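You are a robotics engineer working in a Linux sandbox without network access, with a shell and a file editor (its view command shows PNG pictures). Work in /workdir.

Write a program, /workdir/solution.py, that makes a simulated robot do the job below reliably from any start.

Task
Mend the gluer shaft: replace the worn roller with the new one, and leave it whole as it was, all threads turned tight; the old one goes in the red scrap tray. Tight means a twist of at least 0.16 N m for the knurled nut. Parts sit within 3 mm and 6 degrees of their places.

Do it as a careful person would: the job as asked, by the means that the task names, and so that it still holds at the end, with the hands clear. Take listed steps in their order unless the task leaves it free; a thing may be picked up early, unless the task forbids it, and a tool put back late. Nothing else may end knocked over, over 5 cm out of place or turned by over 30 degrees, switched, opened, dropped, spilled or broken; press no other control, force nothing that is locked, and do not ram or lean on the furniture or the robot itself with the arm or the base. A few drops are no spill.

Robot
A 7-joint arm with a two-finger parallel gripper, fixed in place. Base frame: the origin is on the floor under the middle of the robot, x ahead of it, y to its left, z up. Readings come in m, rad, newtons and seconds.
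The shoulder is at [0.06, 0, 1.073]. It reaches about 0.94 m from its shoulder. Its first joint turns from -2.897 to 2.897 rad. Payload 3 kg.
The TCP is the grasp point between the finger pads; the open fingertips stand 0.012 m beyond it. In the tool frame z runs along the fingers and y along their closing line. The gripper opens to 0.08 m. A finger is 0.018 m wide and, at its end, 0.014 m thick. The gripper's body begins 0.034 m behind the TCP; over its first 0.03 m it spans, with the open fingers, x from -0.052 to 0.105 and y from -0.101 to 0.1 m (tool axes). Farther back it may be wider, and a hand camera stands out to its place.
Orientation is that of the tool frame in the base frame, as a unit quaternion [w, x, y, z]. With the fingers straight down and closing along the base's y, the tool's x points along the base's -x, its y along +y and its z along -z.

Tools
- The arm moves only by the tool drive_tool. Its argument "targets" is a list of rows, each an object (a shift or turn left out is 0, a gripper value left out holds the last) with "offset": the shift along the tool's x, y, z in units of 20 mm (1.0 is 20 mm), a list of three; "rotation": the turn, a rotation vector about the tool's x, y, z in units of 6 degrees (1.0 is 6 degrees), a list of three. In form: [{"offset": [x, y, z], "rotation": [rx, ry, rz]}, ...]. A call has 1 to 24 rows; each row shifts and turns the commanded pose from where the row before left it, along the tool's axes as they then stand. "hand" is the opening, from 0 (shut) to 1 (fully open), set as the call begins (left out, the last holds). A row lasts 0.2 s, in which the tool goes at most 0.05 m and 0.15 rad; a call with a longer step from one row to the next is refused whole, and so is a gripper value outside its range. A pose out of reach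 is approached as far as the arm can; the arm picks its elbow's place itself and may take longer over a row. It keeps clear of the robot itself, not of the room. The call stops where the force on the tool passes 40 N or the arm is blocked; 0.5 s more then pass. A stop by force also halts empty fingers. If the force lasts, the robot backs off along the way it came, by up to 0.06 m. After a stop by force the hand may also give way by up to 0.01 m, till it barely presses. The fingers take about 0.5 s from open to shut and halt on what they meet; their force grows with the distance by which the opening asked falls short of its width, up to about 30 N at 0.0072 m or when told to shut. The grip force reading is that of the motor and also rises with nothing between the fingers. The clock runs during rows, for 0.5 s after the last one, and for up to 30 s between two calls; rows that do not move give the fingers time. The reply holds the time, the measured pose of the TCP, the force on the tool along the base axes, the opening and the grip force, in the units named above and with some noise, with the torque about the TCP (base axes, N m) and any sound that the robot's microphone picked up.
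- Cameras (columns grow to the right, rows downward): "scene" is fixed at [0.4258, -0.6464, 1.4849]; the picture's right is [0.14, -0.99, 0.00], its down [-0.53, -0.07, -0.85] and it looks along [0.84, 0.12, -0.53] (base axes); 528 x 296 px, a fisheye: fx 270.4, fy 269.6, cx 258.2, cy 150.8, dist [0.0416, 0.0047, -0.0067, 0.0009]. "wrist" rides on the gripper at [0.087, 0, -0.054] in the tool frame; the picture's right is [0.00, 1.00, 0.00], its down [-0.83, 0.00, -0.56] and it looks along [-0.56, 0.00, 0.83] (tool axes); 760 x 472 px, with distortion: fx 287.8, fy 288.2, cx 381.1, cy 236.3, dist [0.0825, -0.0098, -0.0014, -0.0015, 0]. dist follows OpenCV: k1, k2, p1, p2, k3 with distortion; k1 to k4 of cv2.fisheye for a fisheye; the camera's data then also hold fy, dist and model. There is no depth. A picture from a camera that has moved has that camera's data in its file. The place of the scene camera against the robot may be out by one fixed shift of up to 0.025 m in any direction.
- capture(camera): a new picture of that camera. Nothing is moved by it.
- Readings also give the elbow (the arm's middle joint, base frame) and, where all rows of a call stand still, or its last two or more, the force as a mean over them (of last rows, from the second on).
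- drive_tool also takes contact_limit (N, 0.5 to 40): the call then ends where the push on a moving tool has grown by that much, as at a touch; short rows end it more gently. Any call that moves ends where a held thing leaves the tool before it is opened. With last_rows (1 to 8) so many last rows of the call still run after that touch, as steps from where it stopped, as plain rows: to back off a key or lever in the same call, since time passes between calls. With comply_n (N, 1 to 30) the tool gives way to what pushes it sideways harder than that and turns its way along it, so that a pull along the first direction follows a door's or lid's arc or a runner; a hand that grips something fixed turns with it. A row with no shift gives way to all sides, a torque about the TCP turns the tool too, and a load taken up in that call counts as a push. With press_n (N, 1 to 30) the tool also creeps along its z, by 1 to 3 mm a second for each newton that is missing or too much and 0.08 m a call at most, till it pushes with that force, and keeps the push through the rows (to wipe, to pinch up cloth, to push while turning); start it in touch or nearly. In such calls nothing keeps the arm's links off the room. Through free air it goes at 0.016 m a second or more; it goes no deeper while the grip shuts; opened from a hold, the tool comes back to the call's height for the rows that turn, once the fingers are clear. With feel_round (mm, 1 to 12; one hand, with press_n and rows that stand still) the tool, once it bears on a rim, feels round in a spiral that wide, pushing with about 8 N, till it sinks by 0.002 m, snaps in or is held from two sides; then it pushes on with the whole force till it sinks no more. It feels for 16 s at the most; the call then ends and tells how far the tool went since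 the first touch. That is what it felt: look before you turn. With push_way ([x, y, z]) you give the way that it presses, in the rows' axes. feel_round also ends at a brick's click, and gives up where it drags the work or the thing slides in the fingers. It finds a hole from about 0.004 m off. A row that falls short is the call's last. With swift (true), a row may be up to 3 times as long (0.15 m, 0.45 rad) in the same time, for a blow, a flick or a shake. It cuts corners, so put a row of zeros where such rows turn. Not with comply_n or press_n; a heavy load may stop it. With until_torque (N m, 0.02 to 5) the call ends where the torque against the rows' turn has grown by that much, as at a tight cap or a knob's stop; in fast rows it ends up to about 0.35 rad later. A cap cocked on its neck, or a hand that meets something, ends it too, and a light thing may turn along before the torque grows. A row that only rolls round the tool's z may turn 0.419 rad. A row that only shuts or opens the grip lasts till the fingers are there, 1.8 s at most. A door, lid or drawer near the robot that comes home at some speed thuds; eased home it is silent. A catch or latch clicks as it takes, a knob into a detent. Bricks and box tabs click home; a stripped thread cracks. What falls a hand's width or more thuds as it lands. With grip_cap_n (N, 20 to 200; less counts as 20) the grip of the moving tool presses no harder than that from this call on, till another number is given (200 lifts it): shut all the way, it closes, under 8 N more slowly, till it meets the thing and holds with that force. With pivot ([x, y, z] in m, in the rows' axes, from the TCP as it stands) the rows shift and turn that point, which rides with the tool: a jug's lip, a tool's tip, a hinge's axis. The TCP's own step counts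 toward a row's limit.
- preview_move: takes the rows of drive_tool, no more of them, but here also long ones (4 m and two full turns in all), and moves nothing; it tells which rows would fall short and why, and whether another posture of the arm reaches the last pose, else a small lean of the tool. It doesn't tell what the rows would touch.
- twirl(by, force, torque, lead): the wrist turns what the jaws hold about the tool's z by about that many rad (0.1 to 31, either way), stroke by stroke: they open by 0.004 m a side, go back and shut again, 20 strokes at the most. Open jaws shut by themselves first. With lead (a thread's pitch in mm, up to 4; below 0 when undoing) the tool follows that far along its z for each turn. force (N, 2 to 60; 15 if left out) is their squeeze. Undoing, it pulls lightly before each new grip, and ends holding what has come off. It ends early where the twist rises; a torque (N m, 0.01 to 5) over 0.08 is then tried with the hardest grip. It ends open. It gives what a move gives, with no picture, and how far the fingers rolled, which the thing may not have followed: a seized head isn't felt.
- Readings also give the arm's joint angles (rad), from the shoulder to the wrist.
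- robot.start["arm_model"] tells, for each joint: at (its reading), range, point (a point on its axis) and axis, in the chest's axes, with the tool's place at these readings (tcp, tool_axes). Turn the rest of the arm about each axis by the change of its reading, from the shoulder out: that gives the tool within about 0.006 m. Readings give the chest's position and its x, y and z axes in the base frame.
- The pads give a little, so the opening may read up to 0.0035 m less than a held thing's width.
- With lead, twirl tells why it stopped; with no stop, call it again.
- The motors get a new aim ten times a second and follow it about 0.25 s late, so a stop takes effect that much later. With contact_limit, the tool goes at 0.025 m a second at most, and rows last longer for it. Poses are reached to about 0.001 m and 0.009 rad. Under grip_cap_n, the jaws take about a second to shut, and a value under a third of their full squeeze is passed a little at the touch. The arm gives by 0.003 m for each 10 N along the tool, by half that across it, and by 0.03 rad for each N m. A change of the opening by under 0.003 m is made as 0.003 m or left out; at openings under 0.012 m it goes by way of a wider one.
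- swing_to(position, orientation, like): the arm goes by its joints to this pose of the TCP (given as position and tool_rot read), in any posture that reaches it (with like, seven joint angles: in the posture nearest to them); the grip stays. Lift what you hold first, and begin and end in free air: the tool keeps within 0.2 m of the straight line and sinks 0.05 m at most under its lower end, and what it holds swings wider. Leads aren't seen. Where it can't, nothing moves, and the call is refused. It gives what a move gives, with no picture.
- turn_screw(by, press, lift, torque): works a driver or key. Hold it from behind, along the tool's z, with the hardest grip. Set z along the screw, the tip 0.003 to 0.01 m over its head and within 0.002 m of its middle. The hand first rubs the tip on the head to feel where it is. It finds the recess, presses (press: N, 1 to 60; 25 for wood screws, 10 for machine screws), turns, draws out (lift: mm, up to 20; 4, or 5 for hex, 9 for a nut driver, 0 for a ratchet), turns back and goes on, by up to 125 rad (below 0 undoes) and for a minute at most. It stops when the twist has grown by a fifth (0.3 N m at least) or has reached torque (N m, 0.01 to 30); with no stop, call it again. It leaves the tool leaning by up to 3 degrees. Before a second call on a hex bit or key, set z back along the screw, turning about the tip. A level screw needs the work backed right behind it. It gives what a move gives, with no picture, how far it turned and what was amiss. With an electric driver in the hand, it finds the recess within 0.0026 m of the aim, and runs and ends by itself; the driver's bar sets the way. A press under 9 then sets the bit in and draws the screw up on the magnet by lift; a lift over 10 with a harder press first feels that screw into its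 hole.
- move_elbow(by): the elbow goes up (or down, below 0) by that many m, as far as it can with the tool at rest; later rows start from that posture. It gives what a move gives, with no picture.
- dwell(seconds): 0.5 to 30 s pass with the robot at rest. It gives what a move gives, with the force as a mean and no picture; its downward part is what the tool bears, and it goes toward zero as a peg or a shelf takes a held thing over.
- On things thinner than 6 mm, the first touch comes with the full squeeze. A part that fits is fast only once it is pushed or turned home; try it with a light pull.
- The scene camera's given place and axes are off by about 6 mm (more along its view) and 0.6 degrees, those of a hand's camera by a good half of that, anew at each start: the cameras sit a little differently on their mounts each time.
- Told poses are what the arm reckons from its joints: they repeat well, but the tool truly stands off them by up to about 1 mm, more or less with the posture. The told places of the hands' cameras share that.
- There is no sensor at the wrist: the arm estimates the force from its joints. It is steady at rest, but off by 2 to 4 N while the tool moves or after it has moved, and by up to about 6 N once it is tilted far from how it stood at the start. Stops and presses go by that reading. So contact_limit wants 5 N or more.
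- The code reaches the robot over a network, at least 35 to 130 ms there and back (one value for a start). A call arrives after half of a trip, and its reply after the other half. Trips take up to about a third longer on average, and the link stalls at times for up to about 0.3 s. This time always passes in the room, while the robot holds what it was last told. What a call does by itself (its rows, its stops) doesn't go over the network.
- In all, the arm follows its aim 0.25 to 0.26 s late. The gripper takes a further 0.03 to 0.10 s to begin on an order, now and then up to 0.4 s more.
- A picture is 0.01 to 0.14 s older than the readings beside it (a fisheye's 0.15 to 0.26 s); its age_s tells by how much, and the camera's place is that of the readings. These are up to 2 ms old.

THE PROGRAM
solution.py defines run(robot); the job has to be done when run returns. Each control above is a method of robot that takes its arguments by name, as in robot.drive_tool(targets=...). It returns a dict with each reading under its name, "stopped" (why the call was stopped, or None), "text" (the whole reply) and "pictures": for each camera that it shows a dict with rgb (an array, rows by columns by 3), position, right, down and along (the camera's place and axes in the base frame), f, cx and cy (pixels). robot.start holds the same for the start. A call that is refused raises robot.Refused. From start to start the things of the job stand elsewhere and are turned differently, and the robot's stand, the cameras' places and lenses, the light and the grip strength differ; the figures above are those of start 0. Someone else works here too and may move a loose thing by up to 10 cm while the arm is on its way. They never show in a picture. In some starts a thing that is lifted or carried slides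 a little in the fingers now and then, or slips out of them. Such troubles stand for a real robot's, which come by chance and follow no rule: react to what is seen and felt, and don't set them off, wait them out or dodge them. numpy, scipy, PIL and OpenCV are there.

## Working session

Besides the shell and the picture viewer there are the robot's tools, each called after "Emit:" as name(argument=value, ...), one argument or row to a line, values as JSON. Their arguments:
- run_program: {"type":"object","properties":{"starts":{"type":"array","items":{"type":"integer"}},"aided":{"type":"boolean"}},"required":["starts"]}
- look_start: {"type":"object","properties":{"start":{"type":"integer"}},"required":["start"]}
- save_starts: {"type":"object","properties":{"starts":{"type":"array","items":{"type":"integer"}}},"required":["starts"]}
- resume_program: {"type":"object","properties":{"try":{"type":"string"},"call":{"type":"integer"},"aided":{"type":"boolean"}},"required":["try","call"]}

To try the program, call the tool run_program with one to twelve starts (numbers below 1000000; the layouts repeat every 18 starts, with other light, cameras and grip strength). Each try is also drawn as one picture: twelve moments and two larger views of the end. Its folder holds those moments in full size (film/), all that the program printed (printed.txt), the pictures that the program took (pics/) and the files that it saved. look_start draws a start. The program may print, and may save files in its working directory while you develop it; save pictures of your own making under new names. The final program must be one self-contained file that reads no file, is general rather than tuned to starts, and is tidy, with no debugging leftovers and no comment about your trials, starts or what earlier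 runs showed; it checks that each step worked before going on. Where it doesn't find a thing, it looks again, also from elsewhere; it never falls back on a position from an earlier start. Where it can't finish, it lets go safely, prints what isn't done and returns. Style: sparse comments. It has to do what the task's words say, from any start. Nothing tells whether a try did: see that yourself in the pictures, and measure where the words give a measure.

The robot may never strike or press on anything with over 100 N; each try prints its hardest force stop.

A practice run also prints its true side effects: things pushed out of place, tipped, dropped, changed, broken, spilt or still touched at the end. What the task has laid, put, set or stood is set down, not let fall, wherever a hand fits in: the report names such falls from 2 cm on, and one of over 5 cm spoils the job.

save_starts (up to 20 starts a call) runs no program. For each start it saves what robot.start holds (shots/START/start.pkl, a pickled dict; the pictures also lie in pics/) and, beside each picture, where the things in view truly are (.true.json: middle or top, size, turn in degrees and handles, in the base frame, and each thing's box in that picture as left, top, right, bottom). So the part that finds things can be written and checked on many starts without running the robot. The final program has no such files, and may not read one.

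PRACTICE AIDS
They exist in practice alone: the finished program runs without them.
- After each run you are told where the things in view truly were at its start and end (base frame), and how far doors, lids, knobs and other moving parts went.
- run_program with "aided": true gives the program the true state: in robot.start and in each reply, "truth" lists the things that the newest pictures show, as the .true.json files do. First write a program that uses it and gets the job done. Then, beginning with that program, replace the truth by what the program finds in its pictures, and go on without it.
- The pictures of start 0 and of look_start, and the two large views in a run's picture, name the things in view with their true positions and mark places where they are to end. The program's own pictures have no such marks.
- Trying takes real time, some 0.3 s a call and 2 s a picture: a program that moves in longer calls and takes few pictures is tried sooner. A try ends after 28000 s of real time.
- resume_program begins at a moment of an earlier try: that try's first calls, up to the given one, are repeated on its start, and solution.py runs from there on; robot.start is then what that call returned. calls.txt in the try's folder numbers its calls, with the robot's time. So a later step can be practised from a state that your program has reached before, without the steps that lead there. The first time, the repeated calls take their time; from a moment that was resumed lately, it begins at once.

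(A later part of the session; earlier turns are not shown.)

```bash
cd /workdir; cat > dev/base.py <<'EOF'
import numpy as np, cv2, pickle
from scipy.spatial.transform import Rotation as Rot

def quat_to_mat(q):
    return Rot.from_quat([q[1], q[2], q[3], q[0]]).as_matrix()

def down(yaw):
    c, s = np.cos(yaw), np.sin(yaw)
    return np.array([[-c, -s, 0], [-s, c, 0], [0, 0, -1.0]])

def wrap(a, period=2 * np.pi):
    return (a + period / 2) % period - period / 2

def bearing(p):
    return np.arctan2(p[1], p[0] - 0.06)

class Arm:
    def __init__(self, robot):
        self.robot = robot
        self.last = robot.start
        self.sync()
    @property
    def at(self):
        return np.array(self.last['position'], float)
    def sync(self):
        self.p = self.at
        self.R = quat_to_mat(self.last['tool_rot'])
        guess = bearing(self.p) - self.last['joint angles'][6]
        self.yaw = guess + wrap(np.arctan2(-self.R[1, 0], -self.R[0, 0]) - guess)
    def call(self, name, **kw):
        r = getattr(self.robot, name)(**kw)
        if 'position' in r: self.last = r
        return r
    def move(self, p, yaw=None, step=0.04, turn=0.14, **kw):
        yaw = self.yaw if yaw is None else yaw
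        p = np.array(p, float)
        n = int(max(1, np.ceil(np.linalg.norm(p - self.p) / step), np.ceil(abs(yaw - self.yaw) / turn)))
        rows, R = [], self.R
        for i in range(1, n + 1):
            Rn = down(self.yaw + (yaw - self.yaw) * i / n)
            rows.append({'offset': (R.T @ (p - self.p) / n / 0.02).tolist(),
                         'rotation': (Rot.from_matrix(R.T @ Rn).as_rotvec() / np.radians(6)).tolist()})
            R = Rn
        while rows:
            r = self.call('drive_tool', targets=rows[:24], **kw)
            rows = rows[24:]
            if r['stopped']:
                self.sync()
                return r
        self.p, self.R, self.yaw = p, R, yaw
        err = np.linalg.norm(self.at - p), np.linalg.norm(Rot.from_matrix(R.T @ quat_to_mat(r['tool_rot'])).as_rotvec())
        if err[0] > 0.01 or err[1] > 0.05:
            print(r['text']); raise RuntimeError(err)
        return r
    def shot(self, tag):
        r = self.robot.capture(camera='wrist')
        d = dict(r); d['last'] = {k: v for k, v in self.last.items() if k != 'pictures'}
        pickle.dump(d, open(f'{tag}.pkl', 'wb'))
        return r
    def grip(self, width, n=1, **kw):
        return self.call('drive_tool', targets=[{'offset': [0, 0, 0]}] * n, hand=min(1.0, width / 0.08), **kw)

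def brief(r):
    return ' | '.join(l for l in r['text'].split('\n') if not l.startswith(('chest', 'elbow', 'joint')))
def b2(r):
    return f"t={r['time']} p={r['position']} F={r['ft_force']} w={r['grip_width']} g={r['grip_force']} st={(r['stopped'] or '')[:50]}"
def tru(r, key):
    return [(t.get('centre', t.get('top')), t['yaw'], t.get('tilt')) for t in r.get('truth', []) if key in t['name']]
EOF
cat dev/base.py > solution.py; cat >> solution.py <<'EOF'

def run(robot):
    robot.start = robot.dwell(seconds=0.5) if 'position' not in robot.start else robot.start
    a = Arm(robot)
    s = np.array([0.675, 0.05, 0.874])
    az = np.arctan2(s[1], s[0] - 0.06)
    print(a.yaw)
    r = a.move([s[0], s[1], 0.93], step=0.01); print(b2(r))
    r = a.move([s[0], s[1], 0.93], az, turn=0.4); print(b2(r))
    a.shot('nut_held')
    for d in ([0.0003, 0, 0], [-0.0003, 0, 0], [0, 0.0003, 0], [0, -0.0003, 0]):
      for k in range(6):
        r = a.move(a.p + d); print(a.p, r['position'], r['tool_rot'])
    pn = np.array([0.55, 0.12]); ps = np.array([0.57, 0.22])
    r = a.move([*pn, 0.93]); r = a.move([*pn, 0.77]); print(b2(r))
    r = a.move([*pn, 0.74], contact_limit=6); print(b2(r), tru(r, 'nut'))
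    r = a.grip(0.07); print(b2(r))
    r = a.move([*pn, 0.80]); a.shot('nut_table')
    r = a.move([*pn, 0.93])
    r = a.move([s[0], s[1], 0.93]); a.shot('nonut_hi')
    r = a.move([s[0], s[1], 0.89]); a.shot('nonut')
    r = a.move([s[0], s[1], 0.857]); print(b2(r))
    r = a.grip(0); print(b2(r)); a.shot('sleeve_grip')
    r = a.move([s[0], s[1], 0.88], step=0.01); print(b2(r))
    r = a.move([s[0], s[1], 0.93], step=0.01); print(b2(r)); a.shot('sleeve_held')
    r = a.move([*ps, 0.93]); r = a.move([*ps, 0.775]); print(b2(r))
    r = a.move([*ps, 0.74], contact_limit=6); print(b2(r), tru(r, 'long'))
    r = a.grip(0.08); print(b2(r))
    r = a.move([*ps, 0.81]); a.shot('sleeve_table')
    r = a.move([*ps, 0.93])
    r = a.move([s[0], s[1], 0.93]); a.shot('nosleeve_hi')
    r = a.move([s[0], s[1], 0.88]); a.shot('nosleeve')
    r = a.move([s[0], s[1], 0.858], contact_limit=6); print(b2(r))
    r = a.move([s[0], s[1], 0.831], contact_limit=6); print(b2(r))
    a.shot('worn_pre')
EOF
```

```text
(no output)
```

Emit:
resume_program(
  try="004_start2",
  call=61,
  aided=true,
)

```text
start 2: the program ran to its end; ended at 150 s after 58 calls; force stops 0; side effects: none; picture: runs/006_start2/film.png
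truly, at the start (base frame, m): shaft collar middle [0.675, 0.05, 0.776], turned -90.0 degrees; belt roller middle [0.675, 0.05, 0.793], turned -90.0 degrees; short spacer sleeve middle [0.675, 0.05, 0.811], turned -90.0 degrees; new roller middle [0.601, -0.075, 0.751], turned -86.0 degrees; long spacer sleeve middle [0.675, 0.05, 0.853], turned -90.0 degrees; knurled nut middle [0.675, 0.05, 0.874], turned -90.0 degrees; worn roller middle [0.675, 0.05, 0.829], turned -90.0 degrees; red scrap tray top [0.76, -0.13, 0.744], turned -90.0 degrees; scrap tray middle [0.76, -0.13, 0.752], turned -90.0 degrees
truly, at the end (base frame, m): shaft collar middle [0.675, 0.05, 0.776], turned -90.0 degrees; belt roller middle [0.675, 0.05, 0.793], turned -90.0 degrees; short spacer sleeve middle [0.675, 0.05, 0.811], turned -90.0 degrees; new roller middle [0.601, -0.075, 0.751], turned -86.0 degrees; long spacer sleeve middle [0.57, 0.22, 0.753], turned -90.0 degrees; worn roller middle [0.675, 0.05, 0.829], turned -90.0 degrees; red scrap tray top [0.76, -0.13, 0.744], turned -90.0 degrees; scrap tray middle [0.76, -0.13, 0.752], turned -90.0 degrees; leaflet middle [0.994, 0.044, 0.873], turned -80.0 degrees
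99, 0.9297] [-0.001, -0.043, 0.999, -0.003]
[0.6762 0.05   0.93  ] [0.6756, 0.0499, 0.9297] [-0.001, -0.043, 0.999, -0.003]
[0.6759 0.05   0.93  ] [0.6756, 0.0499, 0.9297] [-0.001, -0.043, 0.999, -0.003]
[0.6756 0.05   0.93  ] [0.6756, 0.0499, 0.9297] [-0.001, -0.043, 0.999, -0.003]
[0.6753 0.05   0.93  ] [0.6753, 0.0499, 0.9299] [-0.001, -0.043, 0.999, -0.003]
[0.675 0.05  0.93 ] [0.6753, 0.05, 0.9299] [-0.001, -0.043, 0.999, -0.003]
[0.675  0.0503 0.93  ] [0.6753, 0.05, 0.9299] [-0.001, -0.043, 0.999, -0.003]
[0.675  0.0506 0.93  ] [0.6753, 0.05, 0.9299] [-0.001, -0.043, 0.999, -0.003]
[0.675  0.0509 0.93  ] [0.6753, 0.0512, 0.9297] [-0.001, -0.043, 0.999, -0.003]
[0.675  0.0512 0.93  ] [0.6753, 0.051, 0.9297] [-0.001, -0.043, 0.999, -0.003]
[0.675  0.0515 0.93  ] [0.6753, 0.051, 0.9297] [-0.001, -0.043, 0.999, -0.003]
[0.675  0.0518 0.93  ] [0.6742, 0.0519, 0.9304] [-0.001, -0.043, 0.999, -0.003]
[0.675  0.0515 0.93  ] [0.6741, 0.0518, 0.9302] [-0.001, -0.043, 0.999, -0.003]
[0.675  0.0512 0.93  ] [0.6743, 0.0507, 0.9298] [-0.001, -0.043, 0.999, -0.003]
[0.675  0.0509 0.93  ] [0.6743, 0.0508, 0.9299] [-0.001, -0.043, 0.999, -0.003]
[0.675  0.0506 0.93  ] [0.6743, 0.0508, 0.9299] [-0.001, -0.043, 0.999, -0.003]
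[0.675  0.0503 0.93  ] [0.6743, 0.0508, 0.9299] [-0.001, -0.043, 0.999, -0.003]
[0.675 0.05  0.93 ] [0.6753, 0.0496, 0.93] [-0.001, -0.043, 0.999, -0.003]
t=121.4 p=[0.5497, 0.1196, 0.7708] F=[-1.3, 0.4, -2.2] w=0.0399 g=27.9 st=
t=123.1 p=[0.5498, 0.1193, 0.7524] F=[-2.0, -0.4, -0.7] w=0.0399 g=28.2 st=stopped in row 1: the force on the tool changed by [([0.55, 0.12, 0.751], -52.0, 0)]
t=124.8 p=[0.5496, 0.1194, 0.7524] F=[0.1, 0.4, 1.0] w=0.0699 g=0.0 st=
t=130.7 p=[0.6746, 0.0504, 0.8562] F=[-1.0, -0.4, -0.2] w=0.0699 g=0.1 st=
t=131.8 p=[0.6745, 0.0499, 0.8562] F=[-2.3, 0.4, 0.7] w=0.0319 g=28.2 st=
t=133.1 p=[0.6742, 0.0497, 0.8798] F=[-1.3, 0.6, -1.8] w=0.0319 g=28.4 st=
t=134.9 p=[0.6738, 0.0499, 0.9289] F=[-1.1, -0.2, -1.5] w=0.0319 g=28.0 st=
t=137.9 p=[0.5694, 0.22, 0.7745] F=[-1.9, 0.7, -0.9] w=0.0319 g=27.8 st=
t=139.6 p=[0.5699, 0.2193, 0.7556] F=[-2.4, -0.6, -0.8] w=0.0319 g=28.0 st=stopped in row 1: the force on the tool changed by [([0.571, 0.22, 0.753], -90.0, 0)]
t=140.8 p=[0.5687, 0.2195, 0.7555] F=[-1.4, 0.4, -0.8] w=0.0799 g=0.0 st=
t=148.7 p=[0.674, 0.0503, 0.8582] F=[-2.0, -0.5, 0.5] w=0.0799 g=0.0 st=
t=150.1 p=[0.6746, 0.0509, 0.8505] F=[-1.4, 0.9, -0.5] w=0.0799 g=0.0 st=stopped in row 1: the force on the tool changed by
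```

```bash
cd /workdir; cat > dev/mont.py <<'EOF'
import sys, pickle, cv2, numpy as np
def load(f):
    d = pickle.load(open(f, 'rb')); p = d['pictures']; p = p['wrist'] if 'wrist' in p else p['scene']
    return p['rgb'][..., ::-1]
if __name__ == '__main__':
    crop = [int(v) for v in sys.argv[1].split(',')]  # x0,x1,y0,y1,scale,cols
    ims = [load(f) if f.endswith('pkl') else cv2.imread(f) for f in sys.argv[2:]]
    ims = [cv2.resize(i[crop[2]:crop[3], crop[0]:crop[1]], None, fx=crop[4], fy=crop[4], interpolation=cv2.INTER_CUBIC) for i in ims]
    c = crop[5]
    while len(ims) % c: ims.append(ims[0] * 0)
    cv2.imwrite('/tmp/a.png', np.vstack([np.hstack(ims[i:i + c]) for i in range(0, len(ims), c)]))
EOF
R=runs/006_start2; python3 dev/mont.py 255,505,170,460,2,3 $R/nut_held.pkl $R/nonut.pkl $R/sleeve_held.pkl $R/sleeve_table.pkl $R/nosleeve.pkl $R/worn_pre.pkl
cat dev/base.py > solution.py; cat >> solution.py <<'EOF'

def run(robot):
    a = Arm(robot)
    a.move([0.45, 0.0, 1.25], 0.0)
    a.move([0.33, -0.22, 1.30], 0.27)
    pickle.dump(dict(robot.capture(camera='scene'), last=a.last), open('g1.pkl', 'wb'))
    a.move([0.33, -0.22, 1.30], 0.27 + np.pi / 2)
    pickle.dump(dict(robot.capture(camera='scene'), last=a.last), open('g2.pkl', 'wb'))
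    a.move([0.33, -0.22, 1.45], 0.27 + np.pi / 2)
    pickle.dump(dict(robot.capture(camera='scene'), last=a.last), open('g3.pkl', 'wb'))
    a.move([0.33, -0.22, 1.45], 0.27)
    pickle.dump(dict(robot.capture(camera='scene'), last=a.last), open('g4.pkl', 'wb'))
EOF
```

```text
(no output)
```

View /tmp/a.png

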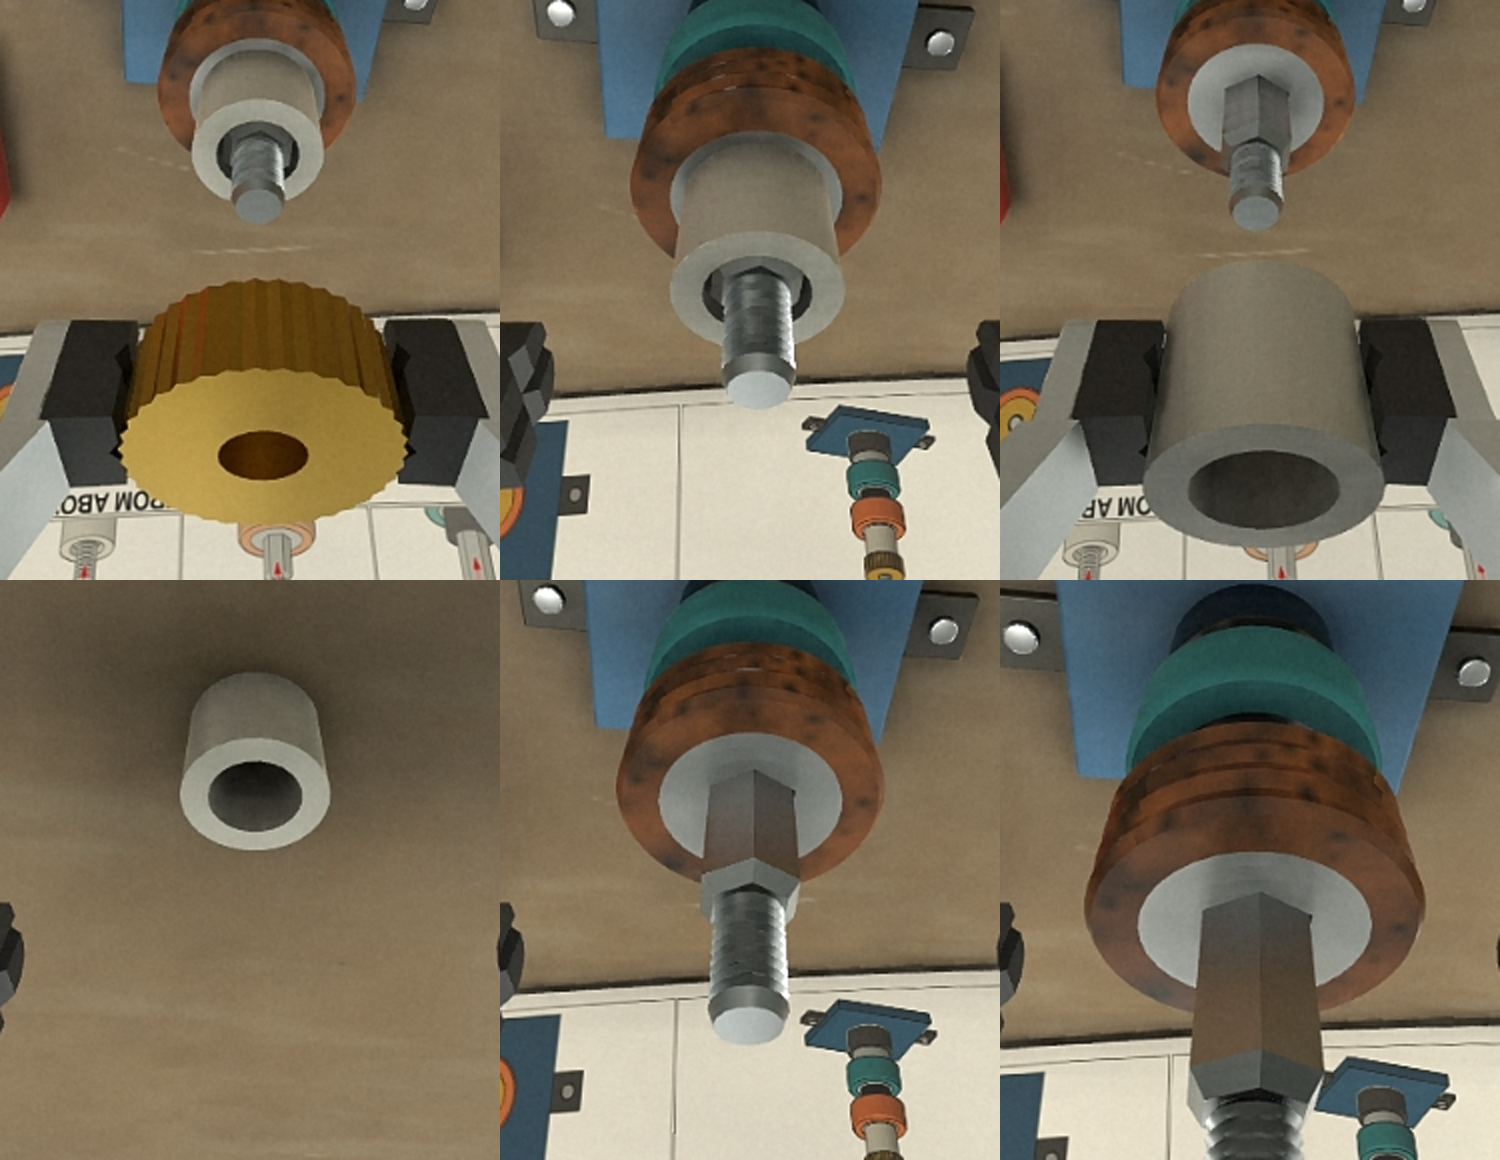

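Emit:
run_program(
  starts=[9],
  aided=true,
)

```text
start 9: the program ran to its end; ended at 13 s after 9 calls; force stops 0; side effects: none; picture: runs/007_start9/film.png
truly, at the start (base frame, m): shaft collar middle [0.625, 0.25, 0.776], turned -90.0 degrees; belt roller middle [0.625, 0.25, 0.793], turned -90.0 degrees; short spacer sleeve middle [0.625, 0.25, 0.811], turned -90.0 degrees; new roller middle [0.6, -0.032, 0.751], turned -168.0 degrees; long spacer sleeve middle [0.625, 0.25, 0.853], turned -90.0 degrees; knurled nut middle [0.625, 0.25, 0.874], turned -90.0 degrees; worn roller middle [0.625, 0.25, 0.829], turned -90.0 degrees; red scrap tray top [0.516, 0.163, 0.744], turned -165.0 degrees
truly, at the end (base frame, m): shaft collar middle [0.625, 0.25, 0.776], turned -90.0 degrees; belt roller middle [0.625, 0.25, 0.793], turned -90.0 degrees; short spacer sleeve middle [0.625, 0.25, 0.811], turned -90.0 degrees; new roller middle [0.6, -0.032, 0.751], turned -168.0 degrees; long spacer sleeve middle [0.625, 0.25, 0.853], turned -90.0 degrees; knurled nut middle [0.625, 0.25, 0.874], turned -90.0 degrees; worn roller middle [0.625, 0.25, 0.829], turned -90.0 degrees; red scrap tray top [0.516, 0.163, 0.744], turned -165.0 degrees
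```

```bash
cd /workdir; R=runs/007_start9; python3 dev/mont.py 140,400,0,230,3,2 $R/g1.pkl $R/g2.pkl $R/g3.pkl $R/g4.pkl
```

```text
(no output)
```

View /tmp/a.png

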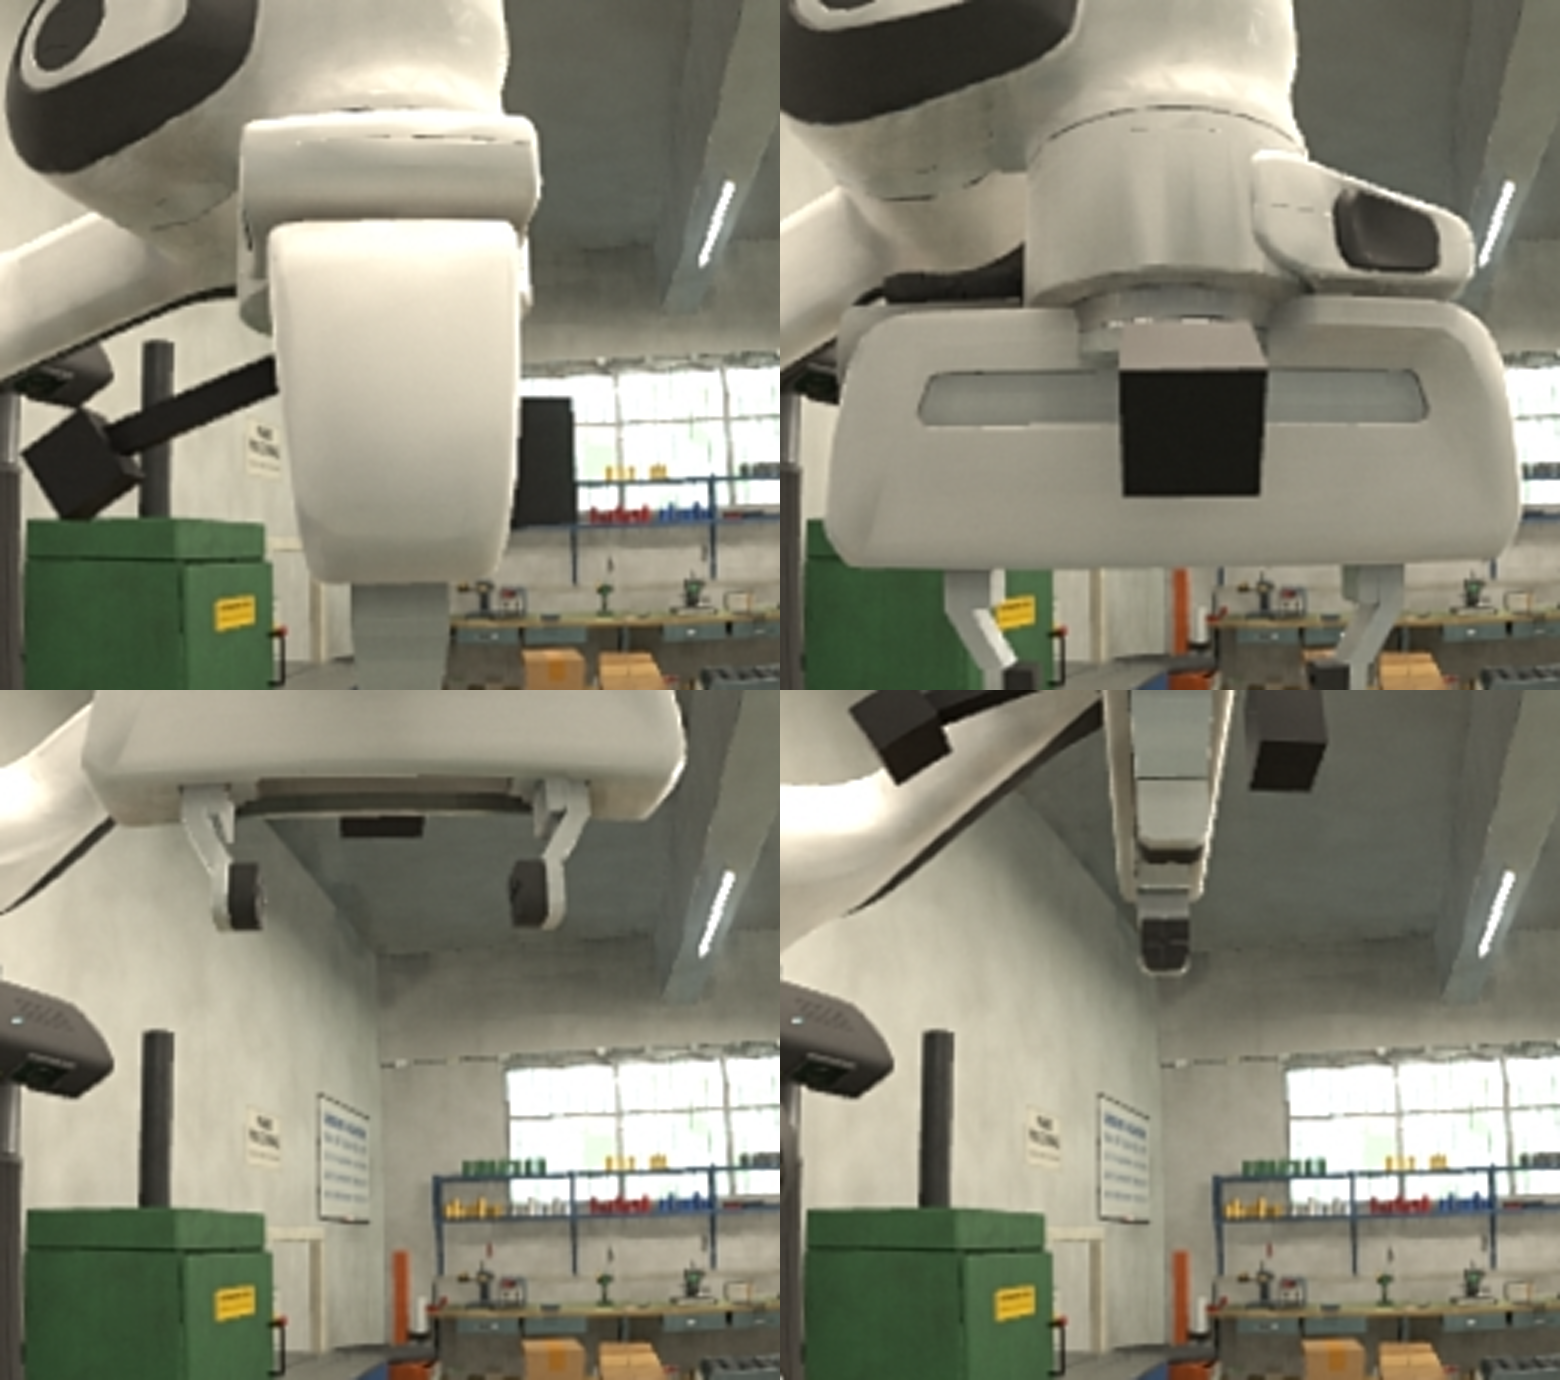

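```bash
cd /workdir; tail -4 runs/006_start2/calls.txt; python3 - <<'EOF'
s=open('dev/base.py').read()
s=s.replace('''def down(yaw):
    c, s = np.cos(yaw), np.sin(yaw)
    return np.array([[-c, -s, 0], [-s, c, 0], [0, 0, -1.0]])''','''def down(yaw, lean=0.0):
    c, s = np.cos(yaw), np.sin(yaw)
    return np.array([[-c, -s, 0], [-s, c, 0], [0, 0, -1.0]]) @ Rot.from_rotvec([0, lean, 0]).as_matrix()''')
s=s.replace('''np.arctan2(-self.R[1, 0], -self.R[0, 0]) - guess)''','''np.arctan2(-self.R[0, 1], self.R[1, 1]) - guess)
        self.lean = np.arctan2(self.R[2, 0], -self.R[2, 2])
        if abs(self.lean) < 0.03: self.lean = 0.0''')
s=s.replace('''def move(self, p, yaw=None, step=0.04, turn=0.14, **kw):
''','''def move(self, p, yaw=None, lean=None, step=0.04, turn=0.14, **kw):
        lean = self.lean if lean is None else lean
''')
s=s.replace("np.ceil(abs(yaw - self.yaw) / turn)","np.ceil(np.hypot(yaw - self.yaw, lean - self.lean) / turn)")
s=s.replace("down(self.yaw + (yaw - self.yaw) * i / n)","down(self.yaw + (yaw - self.yaw) * i / n, self.lean + (lean - self.lean) * i / n)")
s=s.replace("self.p, self.R, self.yaw = p, R, yaw","self.p, self.R, self.yaw, self.lean = p, R, yaw, lean")
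open('dev/base.py','w').write(s)
EOF
cat dev/base.py > solution.py; cat >> solution.py <<'EOF'

def run(robot):
    robot.start = robot.dwell(seconds=0.5) if 'position' not in robot.start else robot.start
    a = Arm(robot)
    s = np.array([0.675, 0.05, 0.0]); Z = np.array([0, 0, 1.0])
    az = bearing(s)
    r = a.move(s + 0.93 * Z, step=0.02)
    yaw = az + np.radians(135); L = np.radians(40)
    u = -np.array([np.cos(yaw), np.sin(yaw), 0])
    r = a.move(s + 0.93 * Z - 0.003 * u, yaw, L); print(b2(r), r['joint angles'])
    a.shot('tilt_hi')
    r = a.move(s + 0.87 * Z - 0.003 * u); a.shot('tilt_mid')
    r = a.move(s + 0.834 * Z - 0.003 * u, contact_limit=8); print(b2(r), r['joint angles'])
    if r['stopped']: return
    r = a.grip(0); print(b2(r), tru(r, 'worn')); a.shot('worn_grip')
    for z in (0.84, 0.85, 0.86, 0.87, 0.88, 0.92):
        r = a.move(s + z * Z - 0.003 * u, step=0.005); print(b2(r), tru(r, 'worn'))
    a.shot('worn_held')
    q = np.array([0.56, 0.0, 0]) + [0.1, 0.25, 0]
    r = a.move(q + 0.92 * Z); r = a.move(q + 0.775 * Z); print(b2(r), r['joint angles'], tru(r, 'worn'))
    r = a.move(q + 0.74 * Z, contact_limit=6); print(b2(r), tru(r, 'worn'))
    r = a.grip(0.08); print(b2(r), tru(r, 'worn'))
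    r = a.move(q + 0.83 * Z); a.shot('worn_table')
    r = a.move(q + 0.83 * Z, az, 0); a.shot('worn_table2')
    r = a.move(q + 0.93 * Z)
    r = a.move(s + 0.93 * Z); a.shot('bare_hi')
    r = a.move(s + 0.875 * Z); a.shot('bare')
    r = a.move(s + 0.93 * Z)
    n = np.array([0.601, -0.075, 0])
    yaw = np.radians(60)
    r = a.move(n + 0.93 * Z, yaw); r = a.move(n + 0.79 * Z); a.shot('new_table')
    r = a.move(n + 0.763 * Z); print(b2(r))
    r = a.grip(0); print(b2(r), tru(r, 'new'))
    r = a.move(n + 0.93 * Z); print(b2(r), tru(r, 'new'))
    r = a.move(s + 0.93 * Z, yaw - np.radians(64)); print(b2(r), tru(r, 'new')); a.shot('new_held')
    r = a.move(s + 0.912 * Z); print(b2(r), tru(r, 'new')); a.shot('new_held2')
EOF
```

```text
116 146.5 s capture
117 148.7 s drive_tool
118 150.1 s drive_tool
119 150.2 s capture
```

Emit:
resume_program(
  try="006_start2",
  call=117,
  aided=true,
)

```text
start 2: the program ran to its end; ended at 194 s after 39 calls; force stops 0; side effects: shaft orange is still touched; picture: runs/008_start2/film.png
truly, at the start (base frame, m): shaft collar middle [0.675, 0.05, 0.776], turned -90.0 degrees; belt roller middle [0.675, 0.05, 0.793], turned -90.0 degrees; short spacer sleeve middle [0.675, 0.05, 0.811], turned -90.0 degrees; new roller middle [0.601, -0.075, 0.751], turned -86.0 degrees; long spacer sleeve middle [0.675, 0.05, 0.853], turned -90.0 degrees; knurled nut middle [0.675, 0.05, 0.874], turned -90.0 degrees; worn roller middle [0.675, 0.05, 0.829], turned -90.0 degrees; red scrap tray top [0.76, -0.13, 0.744], turned -90.0 degrees; scrap tray middle [0.76, -0.13, 0.752], turned -90.0 degrees
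truly, at the end (base frame, m): shaft collar middle [0.675, 0.05, 0.776], turned -90.0 degrees; belt roller middle [0.675, 0.05, 0.793], turned -90.0 degrees; short spacer sleeve middle [0.675, 0.05, 0.811], turned -90.0 degrees; new roller middle [0.675, 0.05, 0.901], turned -150.0 degrees; worn roller middle [0.662, 0.248, 0.751], turned -90.0 degrees; red scrap tray top [0.76, -0.13, 0.744], turned -90.0 degrees; scrap tray middle [0.76, -0.13, 0.752], turned -90.0 degrees; leaflet middle [0.994, 0.044, 0.873], turned -80.0 degrees
t=154.3 p=[0.6727, 0.051, 0.9301] F=[-0.9, 0.0, 0.2] w=0.0799 g=0.1 st= [-0.265, 0.321, 0.415, 2.15, -1.368, 0.62, -1.194]
t=157.4 p=[0.6727, 0.0518, 0.8338] F=[-2.1, -1.4, 0.6] w=0.0799 g=0.1 st= [-0.194, 0.536, 0.34, 2.079, -1.613, 0.628, -0.953]
t=158.9 p=[0.6726, 0.0517, 0.8338] F=[-2.7, -1.6, 0.6] w=0.0552 g=27.8 st= [([0.675, 0.05, 0.829], -90.0, 0)]
t=160.0 p=[0.6728, 0.0517, 0.8401] F=[-0.5, 0.2, -0.7] w=0.0552 g=28.0 st= [([0.675, 0.05, 0.835], -90.0, 0)]
t=161.2 p=[0.6725, 0.0517, 0.8498] F=[-1.9, -1.1, -1.6] w=0.0552 g=27.7 st= [([0.675, 0.05, 0.845], -90.0, 0)]
t=162.3 p=[0.6728, 0.0515, 0.8601] F=[-1.9, -0.6, -2.5] w=0.0552 g=28.0 st= [([0.675, 0.05, 0.855], -90.0, 0)]
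t=163.5 p=[0.6722, 0.0514, 0.8701] F=[0.4, -1.4, -2.1] w=0.0552 g=28.5 st= [([0.675, 0.05, 0.865], -90.0, 0)]
t=164.7 p=[0.6722, 0.0516, 0.8798] F=[-2.6, -1.2, -1.3] w=0.0552 g=28.3 st= [([0.675, 0.05, 0.875], -90.0, 0)]
t=167.1 p=[0.6726, 0.0514, 0.9202] F=[-1.2, -1.3, -1.7] w=0.0552 g=27.6 st= [([0.675, 0.05, 0.915], -90.0, 0)]
t=170.1 p=[0.6604, 0.2491, 0.7756] F=[-2.6, -0.5, -0.3] w=0.0552 g=28.3 st= [0.115, 0.803, 0.429, 1.822, -1.491, 0.904, -0.85] [([0.663, 0.248, 0.771], -90.0, 0)]
t=171.9 p=[0.6599, 0.25, 0.756] F=[-2.5, 0.5, 0.4] w=0.0552 g=28.1 st=stopped in row 1: the force on the tool changed by [([0.662, 0.249, 0.751], -90.0, 0)]
t=172.9 p=[0.6599, 0.2493, 0.7558] F=[-2.1, 0.2, -0.2] w=0.0799 g=0.0 st= [([0.662, 0.248, 0.751], -90.0, 0)]
t=187.5 p=[0.6021, -0.0752, 0.7617] F=[-1.3, -0.8, -0.8] w=0.0799 g=0.1 st=
t=189.0 p=[0.6009, -0.0753, 0.7618] F=[-2.6, -0.8, -0.6] w=0.0553 g=27.7 st= [([0.601, -0.075, 0.751], -86.0, 0)]
t=190.5 p=[0.6005, -0.0751, 0.929] F=[-1.8, -0.7, -1.6] w=0.0553 g=28.0 st= [([0.6, -0.075, 0.919], -86.0, 0)]
t=192.7 p=[0.6754, 0.0493, 0.9291] F=[-1.9, -0.2, -1.3] w=0.0553 g=27.9 st= [([0.675, 0.05, 0.919], -150.0, 0)]
t=193.6 p=[0.6756, 0.0493, 0.9114] F=[-1.6, -0.9, -2.0] w=0.0553 g=27.9 st= [([0.675, 0.05, 0.901], -150.0, 0)]
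```

```bash
cd /workdir; R=runs/008_start2; python3 dev/mont.py 130,630,60,472,1,3 $R/tilt_mid.pkl $R/worn_grip.pkl $R/worn_table.pkl $R/bare_hi.pkl $R/new_table.pkl $R/new_held2.pkl; tail -2 $R/calls.txt
cat dev/base.py > solution.py; cat >> solution.py <<'EOF'

def run(robot):
    robot.start = robot.dwell(seconds=0.5) if 'position' not in robot.start else robot.start
    a = Arm(robot)
    s = np.array([0.675, 0.05, 0.0]); Z = np.array([0, 0, 1.0])
    y0 = np.radians(-4)
    for d, dy in [((0, 0), 0), ((0.001, 0), 0), ((0, 0.001), 0), ((0.002, 0), 0), ((0, 0.002), 0), ((0, 0), 3), ((0, 0), 6), ((0, 0), 10), ((0, 0), 20), ((0.003, 0), 0), ((0.0, 0.003), 0)]:
        q = s + [*d, 0]
        a.move(q + 0.912 * Z, y0 + np.radians(dy))
        r = a.move(q + 0.853 * Z, contact_limit=8)
        print(d, dy, b2(r), r['torque'], tru(r, 'new'))
        r = a.move(a.p * [1, 1, 0] + 0.912 * Z, step=0.01)
        print('     ', b2(r), tru(r, 'new'))
EOF
```

```text
155 193.6 s drive_tool
156 193.6 s capture
```

View /tmp/a.png

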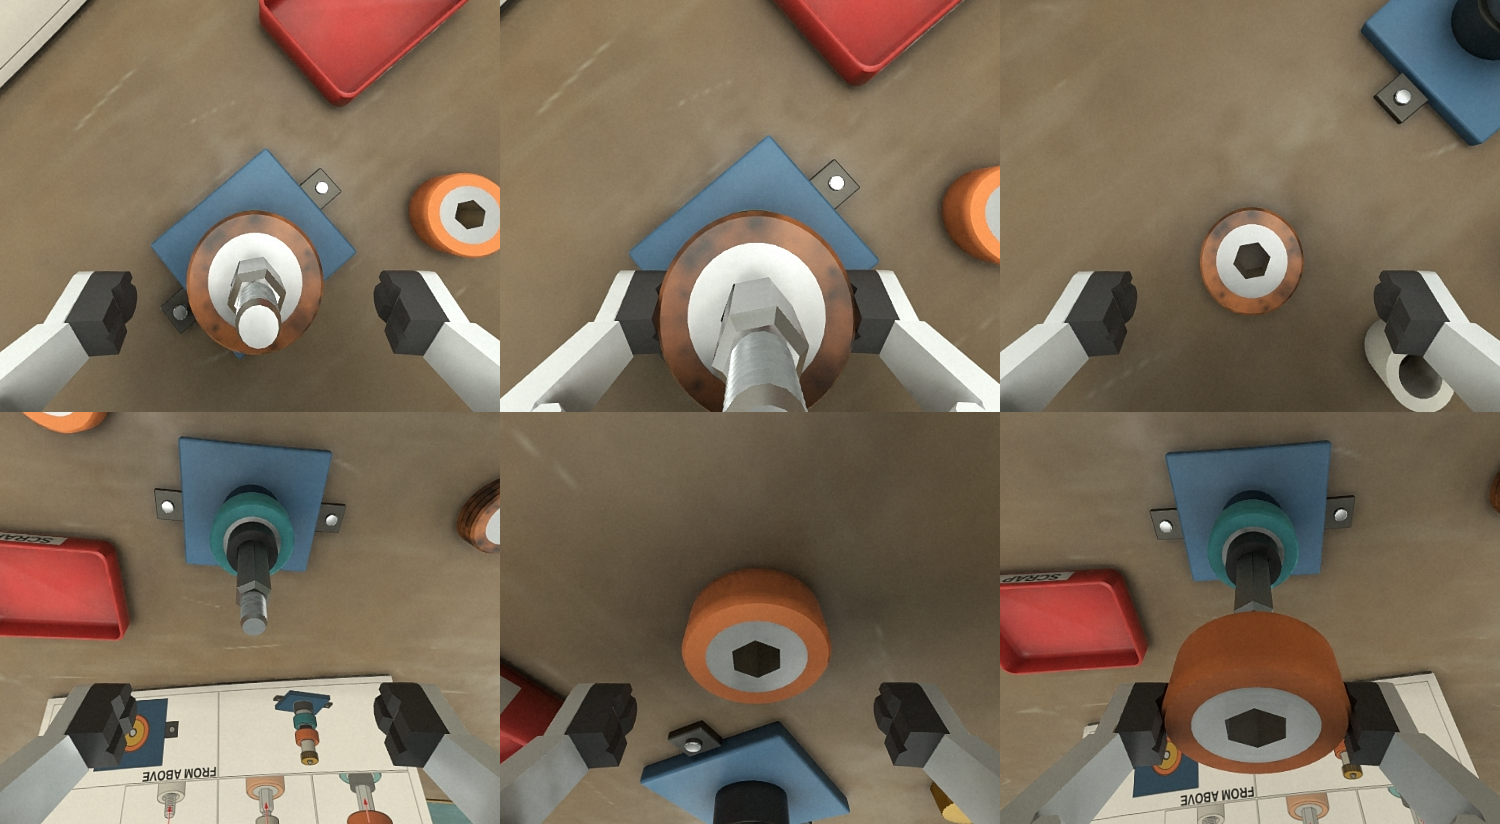

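Emit:
resume_program(
  try="008_start2",
  call=155,
  aided=true,
)

```text
start 2: the program ran to its end; ended at 240 s after 33 calls; force stops 0; side effects: shaft orange is still touched; picture: runs/009_start2/film.png
truly, at the start (base frame, m): shaft collar middle [0.675, 0.05, 0.776], turned -90.0 degrees; belt roller middle [0.675, 0.05, 0.793], turned -90.0 degrees; short spacer sleeve middle [0.675, 0.05, 0.811], turned -90.0 degrees; new roller middle [0.601, -0.075, 0.751], turned -86.0 degrees; long spacer sleeve middle [0.675, 0.05, 0.853], turned -90.0 degrees; knurled nut middle [0.675, 0.05, 0.874], turned -90.0 degrees; worn roller middle [0.675, 0.05, 0.829], turned -90.0 degrees; red scrap tray top [0.76, -0.13, 0.744], turned -90.0 degrees; scrap tray middle [0.76, -0.13, 0.752], turned -90.0 degrees
truly, at the end (base frame, m): shaft collar middle [0.675, 0.05, 0.776], turned -90.0 degrees; belt roller middle [0.675, 0.05, 0.793], turned -90.0 degrees; short spacer sleeve middle [0.675, 0.05, 0.811], turned -90.0 degrees; new roller middle [0.675, 0.054, 0.901], turned -150.0 degrees; worn roller middle [0.662, 0.248, 0.751], turned -90.0 degrees; red scrap tray top [0.76, -0.13, 0.744], turned -90.0 degrees; scrap tray middle [0.76, -0.13, 0.752], turned -90.0 degrees; leaflet middle [0.994, 0.044, 0.873], turned -80.0 degrees
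 1)]
(0.002, 0) 0 t=210.2 p=[0.6763, 0.0508, 0.8842] F=[-2.3, -2.0, 0.1] w=0.0553 g=28.4 st=stopped in row 2: the force on the tool changed by [0.16, 0.01, 0.12] [([0.676, 0.051, 0.874], -150.0, 1)]
      t=211.3 p=[0.676, 0.0513, 0.9118] F=[-1.8, -0.4, -3.7] w=0.0553 g=28.2 st= [([0.676, 0.052, 0.901], -150.0, 1)]
(0, 0.002) 0 t=214.2 p=[0.6754, 0.0519, 0.886] F=[-0.9, -1.2, 0.5] w=0.0553 g=28.0 st=stopped in row 2: the force on the tool changed by [-0.17, 0.04, 0.09] [([0.675, 0.052, 0.875], -150.0, 1)]
      t=215.4 p=[0.6746, 0.0531, 0.9112] F=[-2.1, -0.9, -1.4] w=0.0553 g=27.8 st= [([0.674, 0.053, 0.901], -150.0, 1)]
(0, 0) 3 t=218.3 p=[0.6751, 0.05, 0.8836] F=[-0.3, -0.9, -1.3] w=0.0553 g=27.6 st=stopped in row 2: the force on the tool changed by [-0.05, 0.06, -0.1] [([0.675, 0.05, 0.873], -147.0, 0)]
      t=219.5 p=[0.6744, 0.0508, 0.9118] F=[-1.5, -0.5, -2.2] w=0.0553 g=28.1 st= [([0.674, 0.052, 0.901], -147.0, 1)]
(0, 0) 6 t=222.4 p=[0.6753, 0.0495, 0.8834] F=[0.3, -2.3, 1.3] w=0.0553 g=28.1 st=stopped in row 2: the force on the tool changed by [0.01, -0.15, -0.01] [([0.675, 0.05, 0.873], -144.0, 0)]
      t=223.6 p=[0.6746, 0.0509, 0.9113] F=[-1.6, 0.7, -1.6] w=0.0553 g=28.3 st= [([0.674, 0.051, 0.901], -144.0, 1)]
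(0, 0) 10 t=226.5 p=[0.6744, 0.0505, 0.8851] F=[0.8, -2.4, -1.6] w=0.0553 g=27.7 st=stopped in row 2: the force on the tool changed by [-0.04, -0.07, 0.0] [([0.674, 0.051, 0.874], -140.0, 0)]
      t=227.7 p=[0.6739, 0.0513, 0.9115] F=[-1.3, -0.6, -2.1] w=0.0553 g=28.1 st= [([0.673, 0.052, 0.901], -140.0, 1)]
(0, 0) 20 t=230.7 p=[0.6754, 0.0499, 0.8843] F=[0.5, -0.5, -1.1] w=0.0553 g=28.2 st=stopped in row 2: the force on the tool changed by [0.05, -0.04, -0.17] [([0.675, 0.05, 0.874], -130.0, 0)]
      t=231.9 p=[0.6741, 0.0509, 0.9117] F=[-0.1, -0.2, -1.9] w=0.0553 g=28.0 st= [([0.674, 0.051, 0.901], -130.0, 0)]
(0.003, 0) 0 t=235.1 p=[0.6768, 0.0505, 0.8849] F=[-1.9, 0.3, -0.6] w=0.0553 g=28.4 st=stopped in row 2: the force on the tool changed by [-0.04, -0.1, -0.04] [([0.676, 0.051, 0.874], -150.0, 1)]
      t=236.3 p=[0.6765, 0.0505, 0.9125] F=[-2.1, -0.7, -2.1] w=0.0553 g=27.6 st= [([0.676, 0.051, 0.902], -150.0, 1)]
(0.0, 0.003) 0 t=239.2 p=[0.6754, 0.0524, 0.8864] F=[-1.6, -3.2, 1.4] w=0.0553 g=27.7 st=stopped in row 2: the force on the tool changed by [0.04, -0.11, -0.05] [([0.675, 0.053, 0.876], -150.0, 1)]
      t=240.3 p=[0.6749, 0.0535, 0.9111] F=[-1.4, -0.3, -2.4] w=0.0553 g=27.5 st= [([0.675, 0.054, 0.901], -150.0, 1)]
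```

```bash
cd /workdir; head -7 runs/009_start2/printed.txt | cut -c1-250; python3 dev/mont.py 290,470,250,450,4,2 runs/008_start2/bare.pkl runs/008_start2/new_held2.pkl
```

```text
(0, 0) 0 t=197.3 p=[0.6753, 0.0495, 0.8536] F=[0.8, -1.4, 0.4] w=0.0553 g=28.4 st= [0.0, -0.03, 0.04] [([0.675, 0.05, 0.843], -150.0, 1)]
      t=199.1 p=[0.6745, 0.0503, 0.9107] F=[-1.1, 0.3, -3.1] w=0.0553 g=28.0 st= [([0.674, 0.051, 0.9], -150.0, 1)]
(0.001, 0) 0 t=202.0 p=[0.6755, 0.0496, 0.8829] F=[-0.8, 0.5, -0.1] w=0.0553 g=27.7 st=stopped in row 2: the force on the tool changed by [-0.24, -0.02, 0.22] [([0.675, 0.05, 0.872], -150.0, 0)]
      t=203.1 p=[0.6754, 0.0498, 0.9118] F=[-2.2, 0.7, -2.1] w=0.0553 g=27.9 st= [([0.675, 0.05, 0.901], -150.0, 0)]
(0, 0.001) 0 t=206.1 p=[0.6756, 0.05, 0.8834] F=[-2.0, -2.7, 2.1] w=0.0553 g=28.0 st=stopped in row 2: the force on the tool changed by [0.0, -0.05, -0.05] [([0.675, 0.051, 0.873], -150.0, 0)]
      t=207.3 p=[0.6749, 0.0516, 0.9112] F=[-1.8, -0.1, -0.6] w=0.0553 g=28.1 st= [([0.674, 0.052, 0.901], -150.0, 1)]
(0.002, 0) 0 t=210.2 p=[0.6763, 0.0508, 0.8842] F=[-2.3, -2.0, 0.1] w=0.0553 g=28.4 st=stopped in row 2: the force on the tool changed by [0.16, 0.01, 0.12] [([0.676, 0.051, 0.874], -150.0, 1)]
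```

View /tmp/a.png

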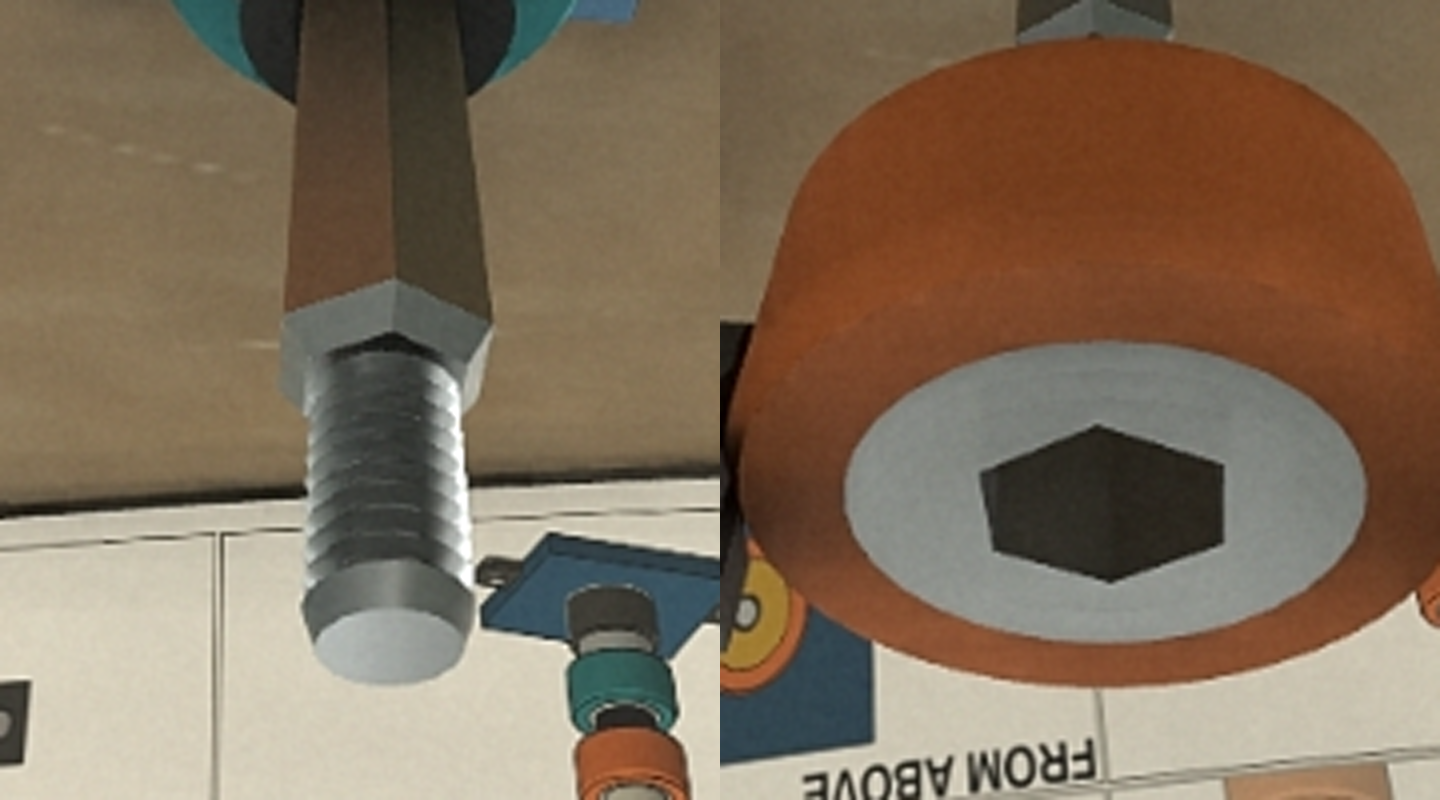

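```bash
cd /workdir; cat dev/base.py > solution.py; cat >> solution.py <<'EOF'

def b3(r, key):
    return f"t={r['time']} p={r['position']} F={r['ft_force']} T={r['torque']} {(r['stopped'] or '')[17:40]} {tru(r, key)}"
def run(robot):
    robot.start = robot.dwell(seconds=0.5) if 'position' not in robot.start else robot.start
    a = Arm(robot)
    s = np.array([0.675, 0.05, 0.0]); Z = np.array([0, 0, 1.0])
    y0 = np.radians(-4)
    for mode in (1, 0):
      for d, dy in [((0.001, 0), 0), ((0.002, 0), 0), ((0, 0.002), 0), ((0, 0), 3), ((0, 0), 7)]:
        q = s + [*d, 0]
        a.move(q + 0.912 * Z, y0 + np.radians(dy))
        e = (q - a.at) * [1, 1, 0]
        r = a.move(q + e + 0.889 * Z, step=0.01)
        print(mode, d, dy, r['position'])
        if mode == 0:
            r = a.move(q + e + 0.856 * Z, contact_limit=22)
        else:
            r = a.call('drive_tool', targets=[{'offset': [0, 0, 0]}] * 8, press_n=12, comply_n=3); a.sync()
            print('   ', brief(r)[-200:])
        print('   ', b3(r, 'new'))
        r = a.move(a.at * [1, 1, 0] + 0.912 * Z, step=0.01)
EOF
```

```text
(no output)
```

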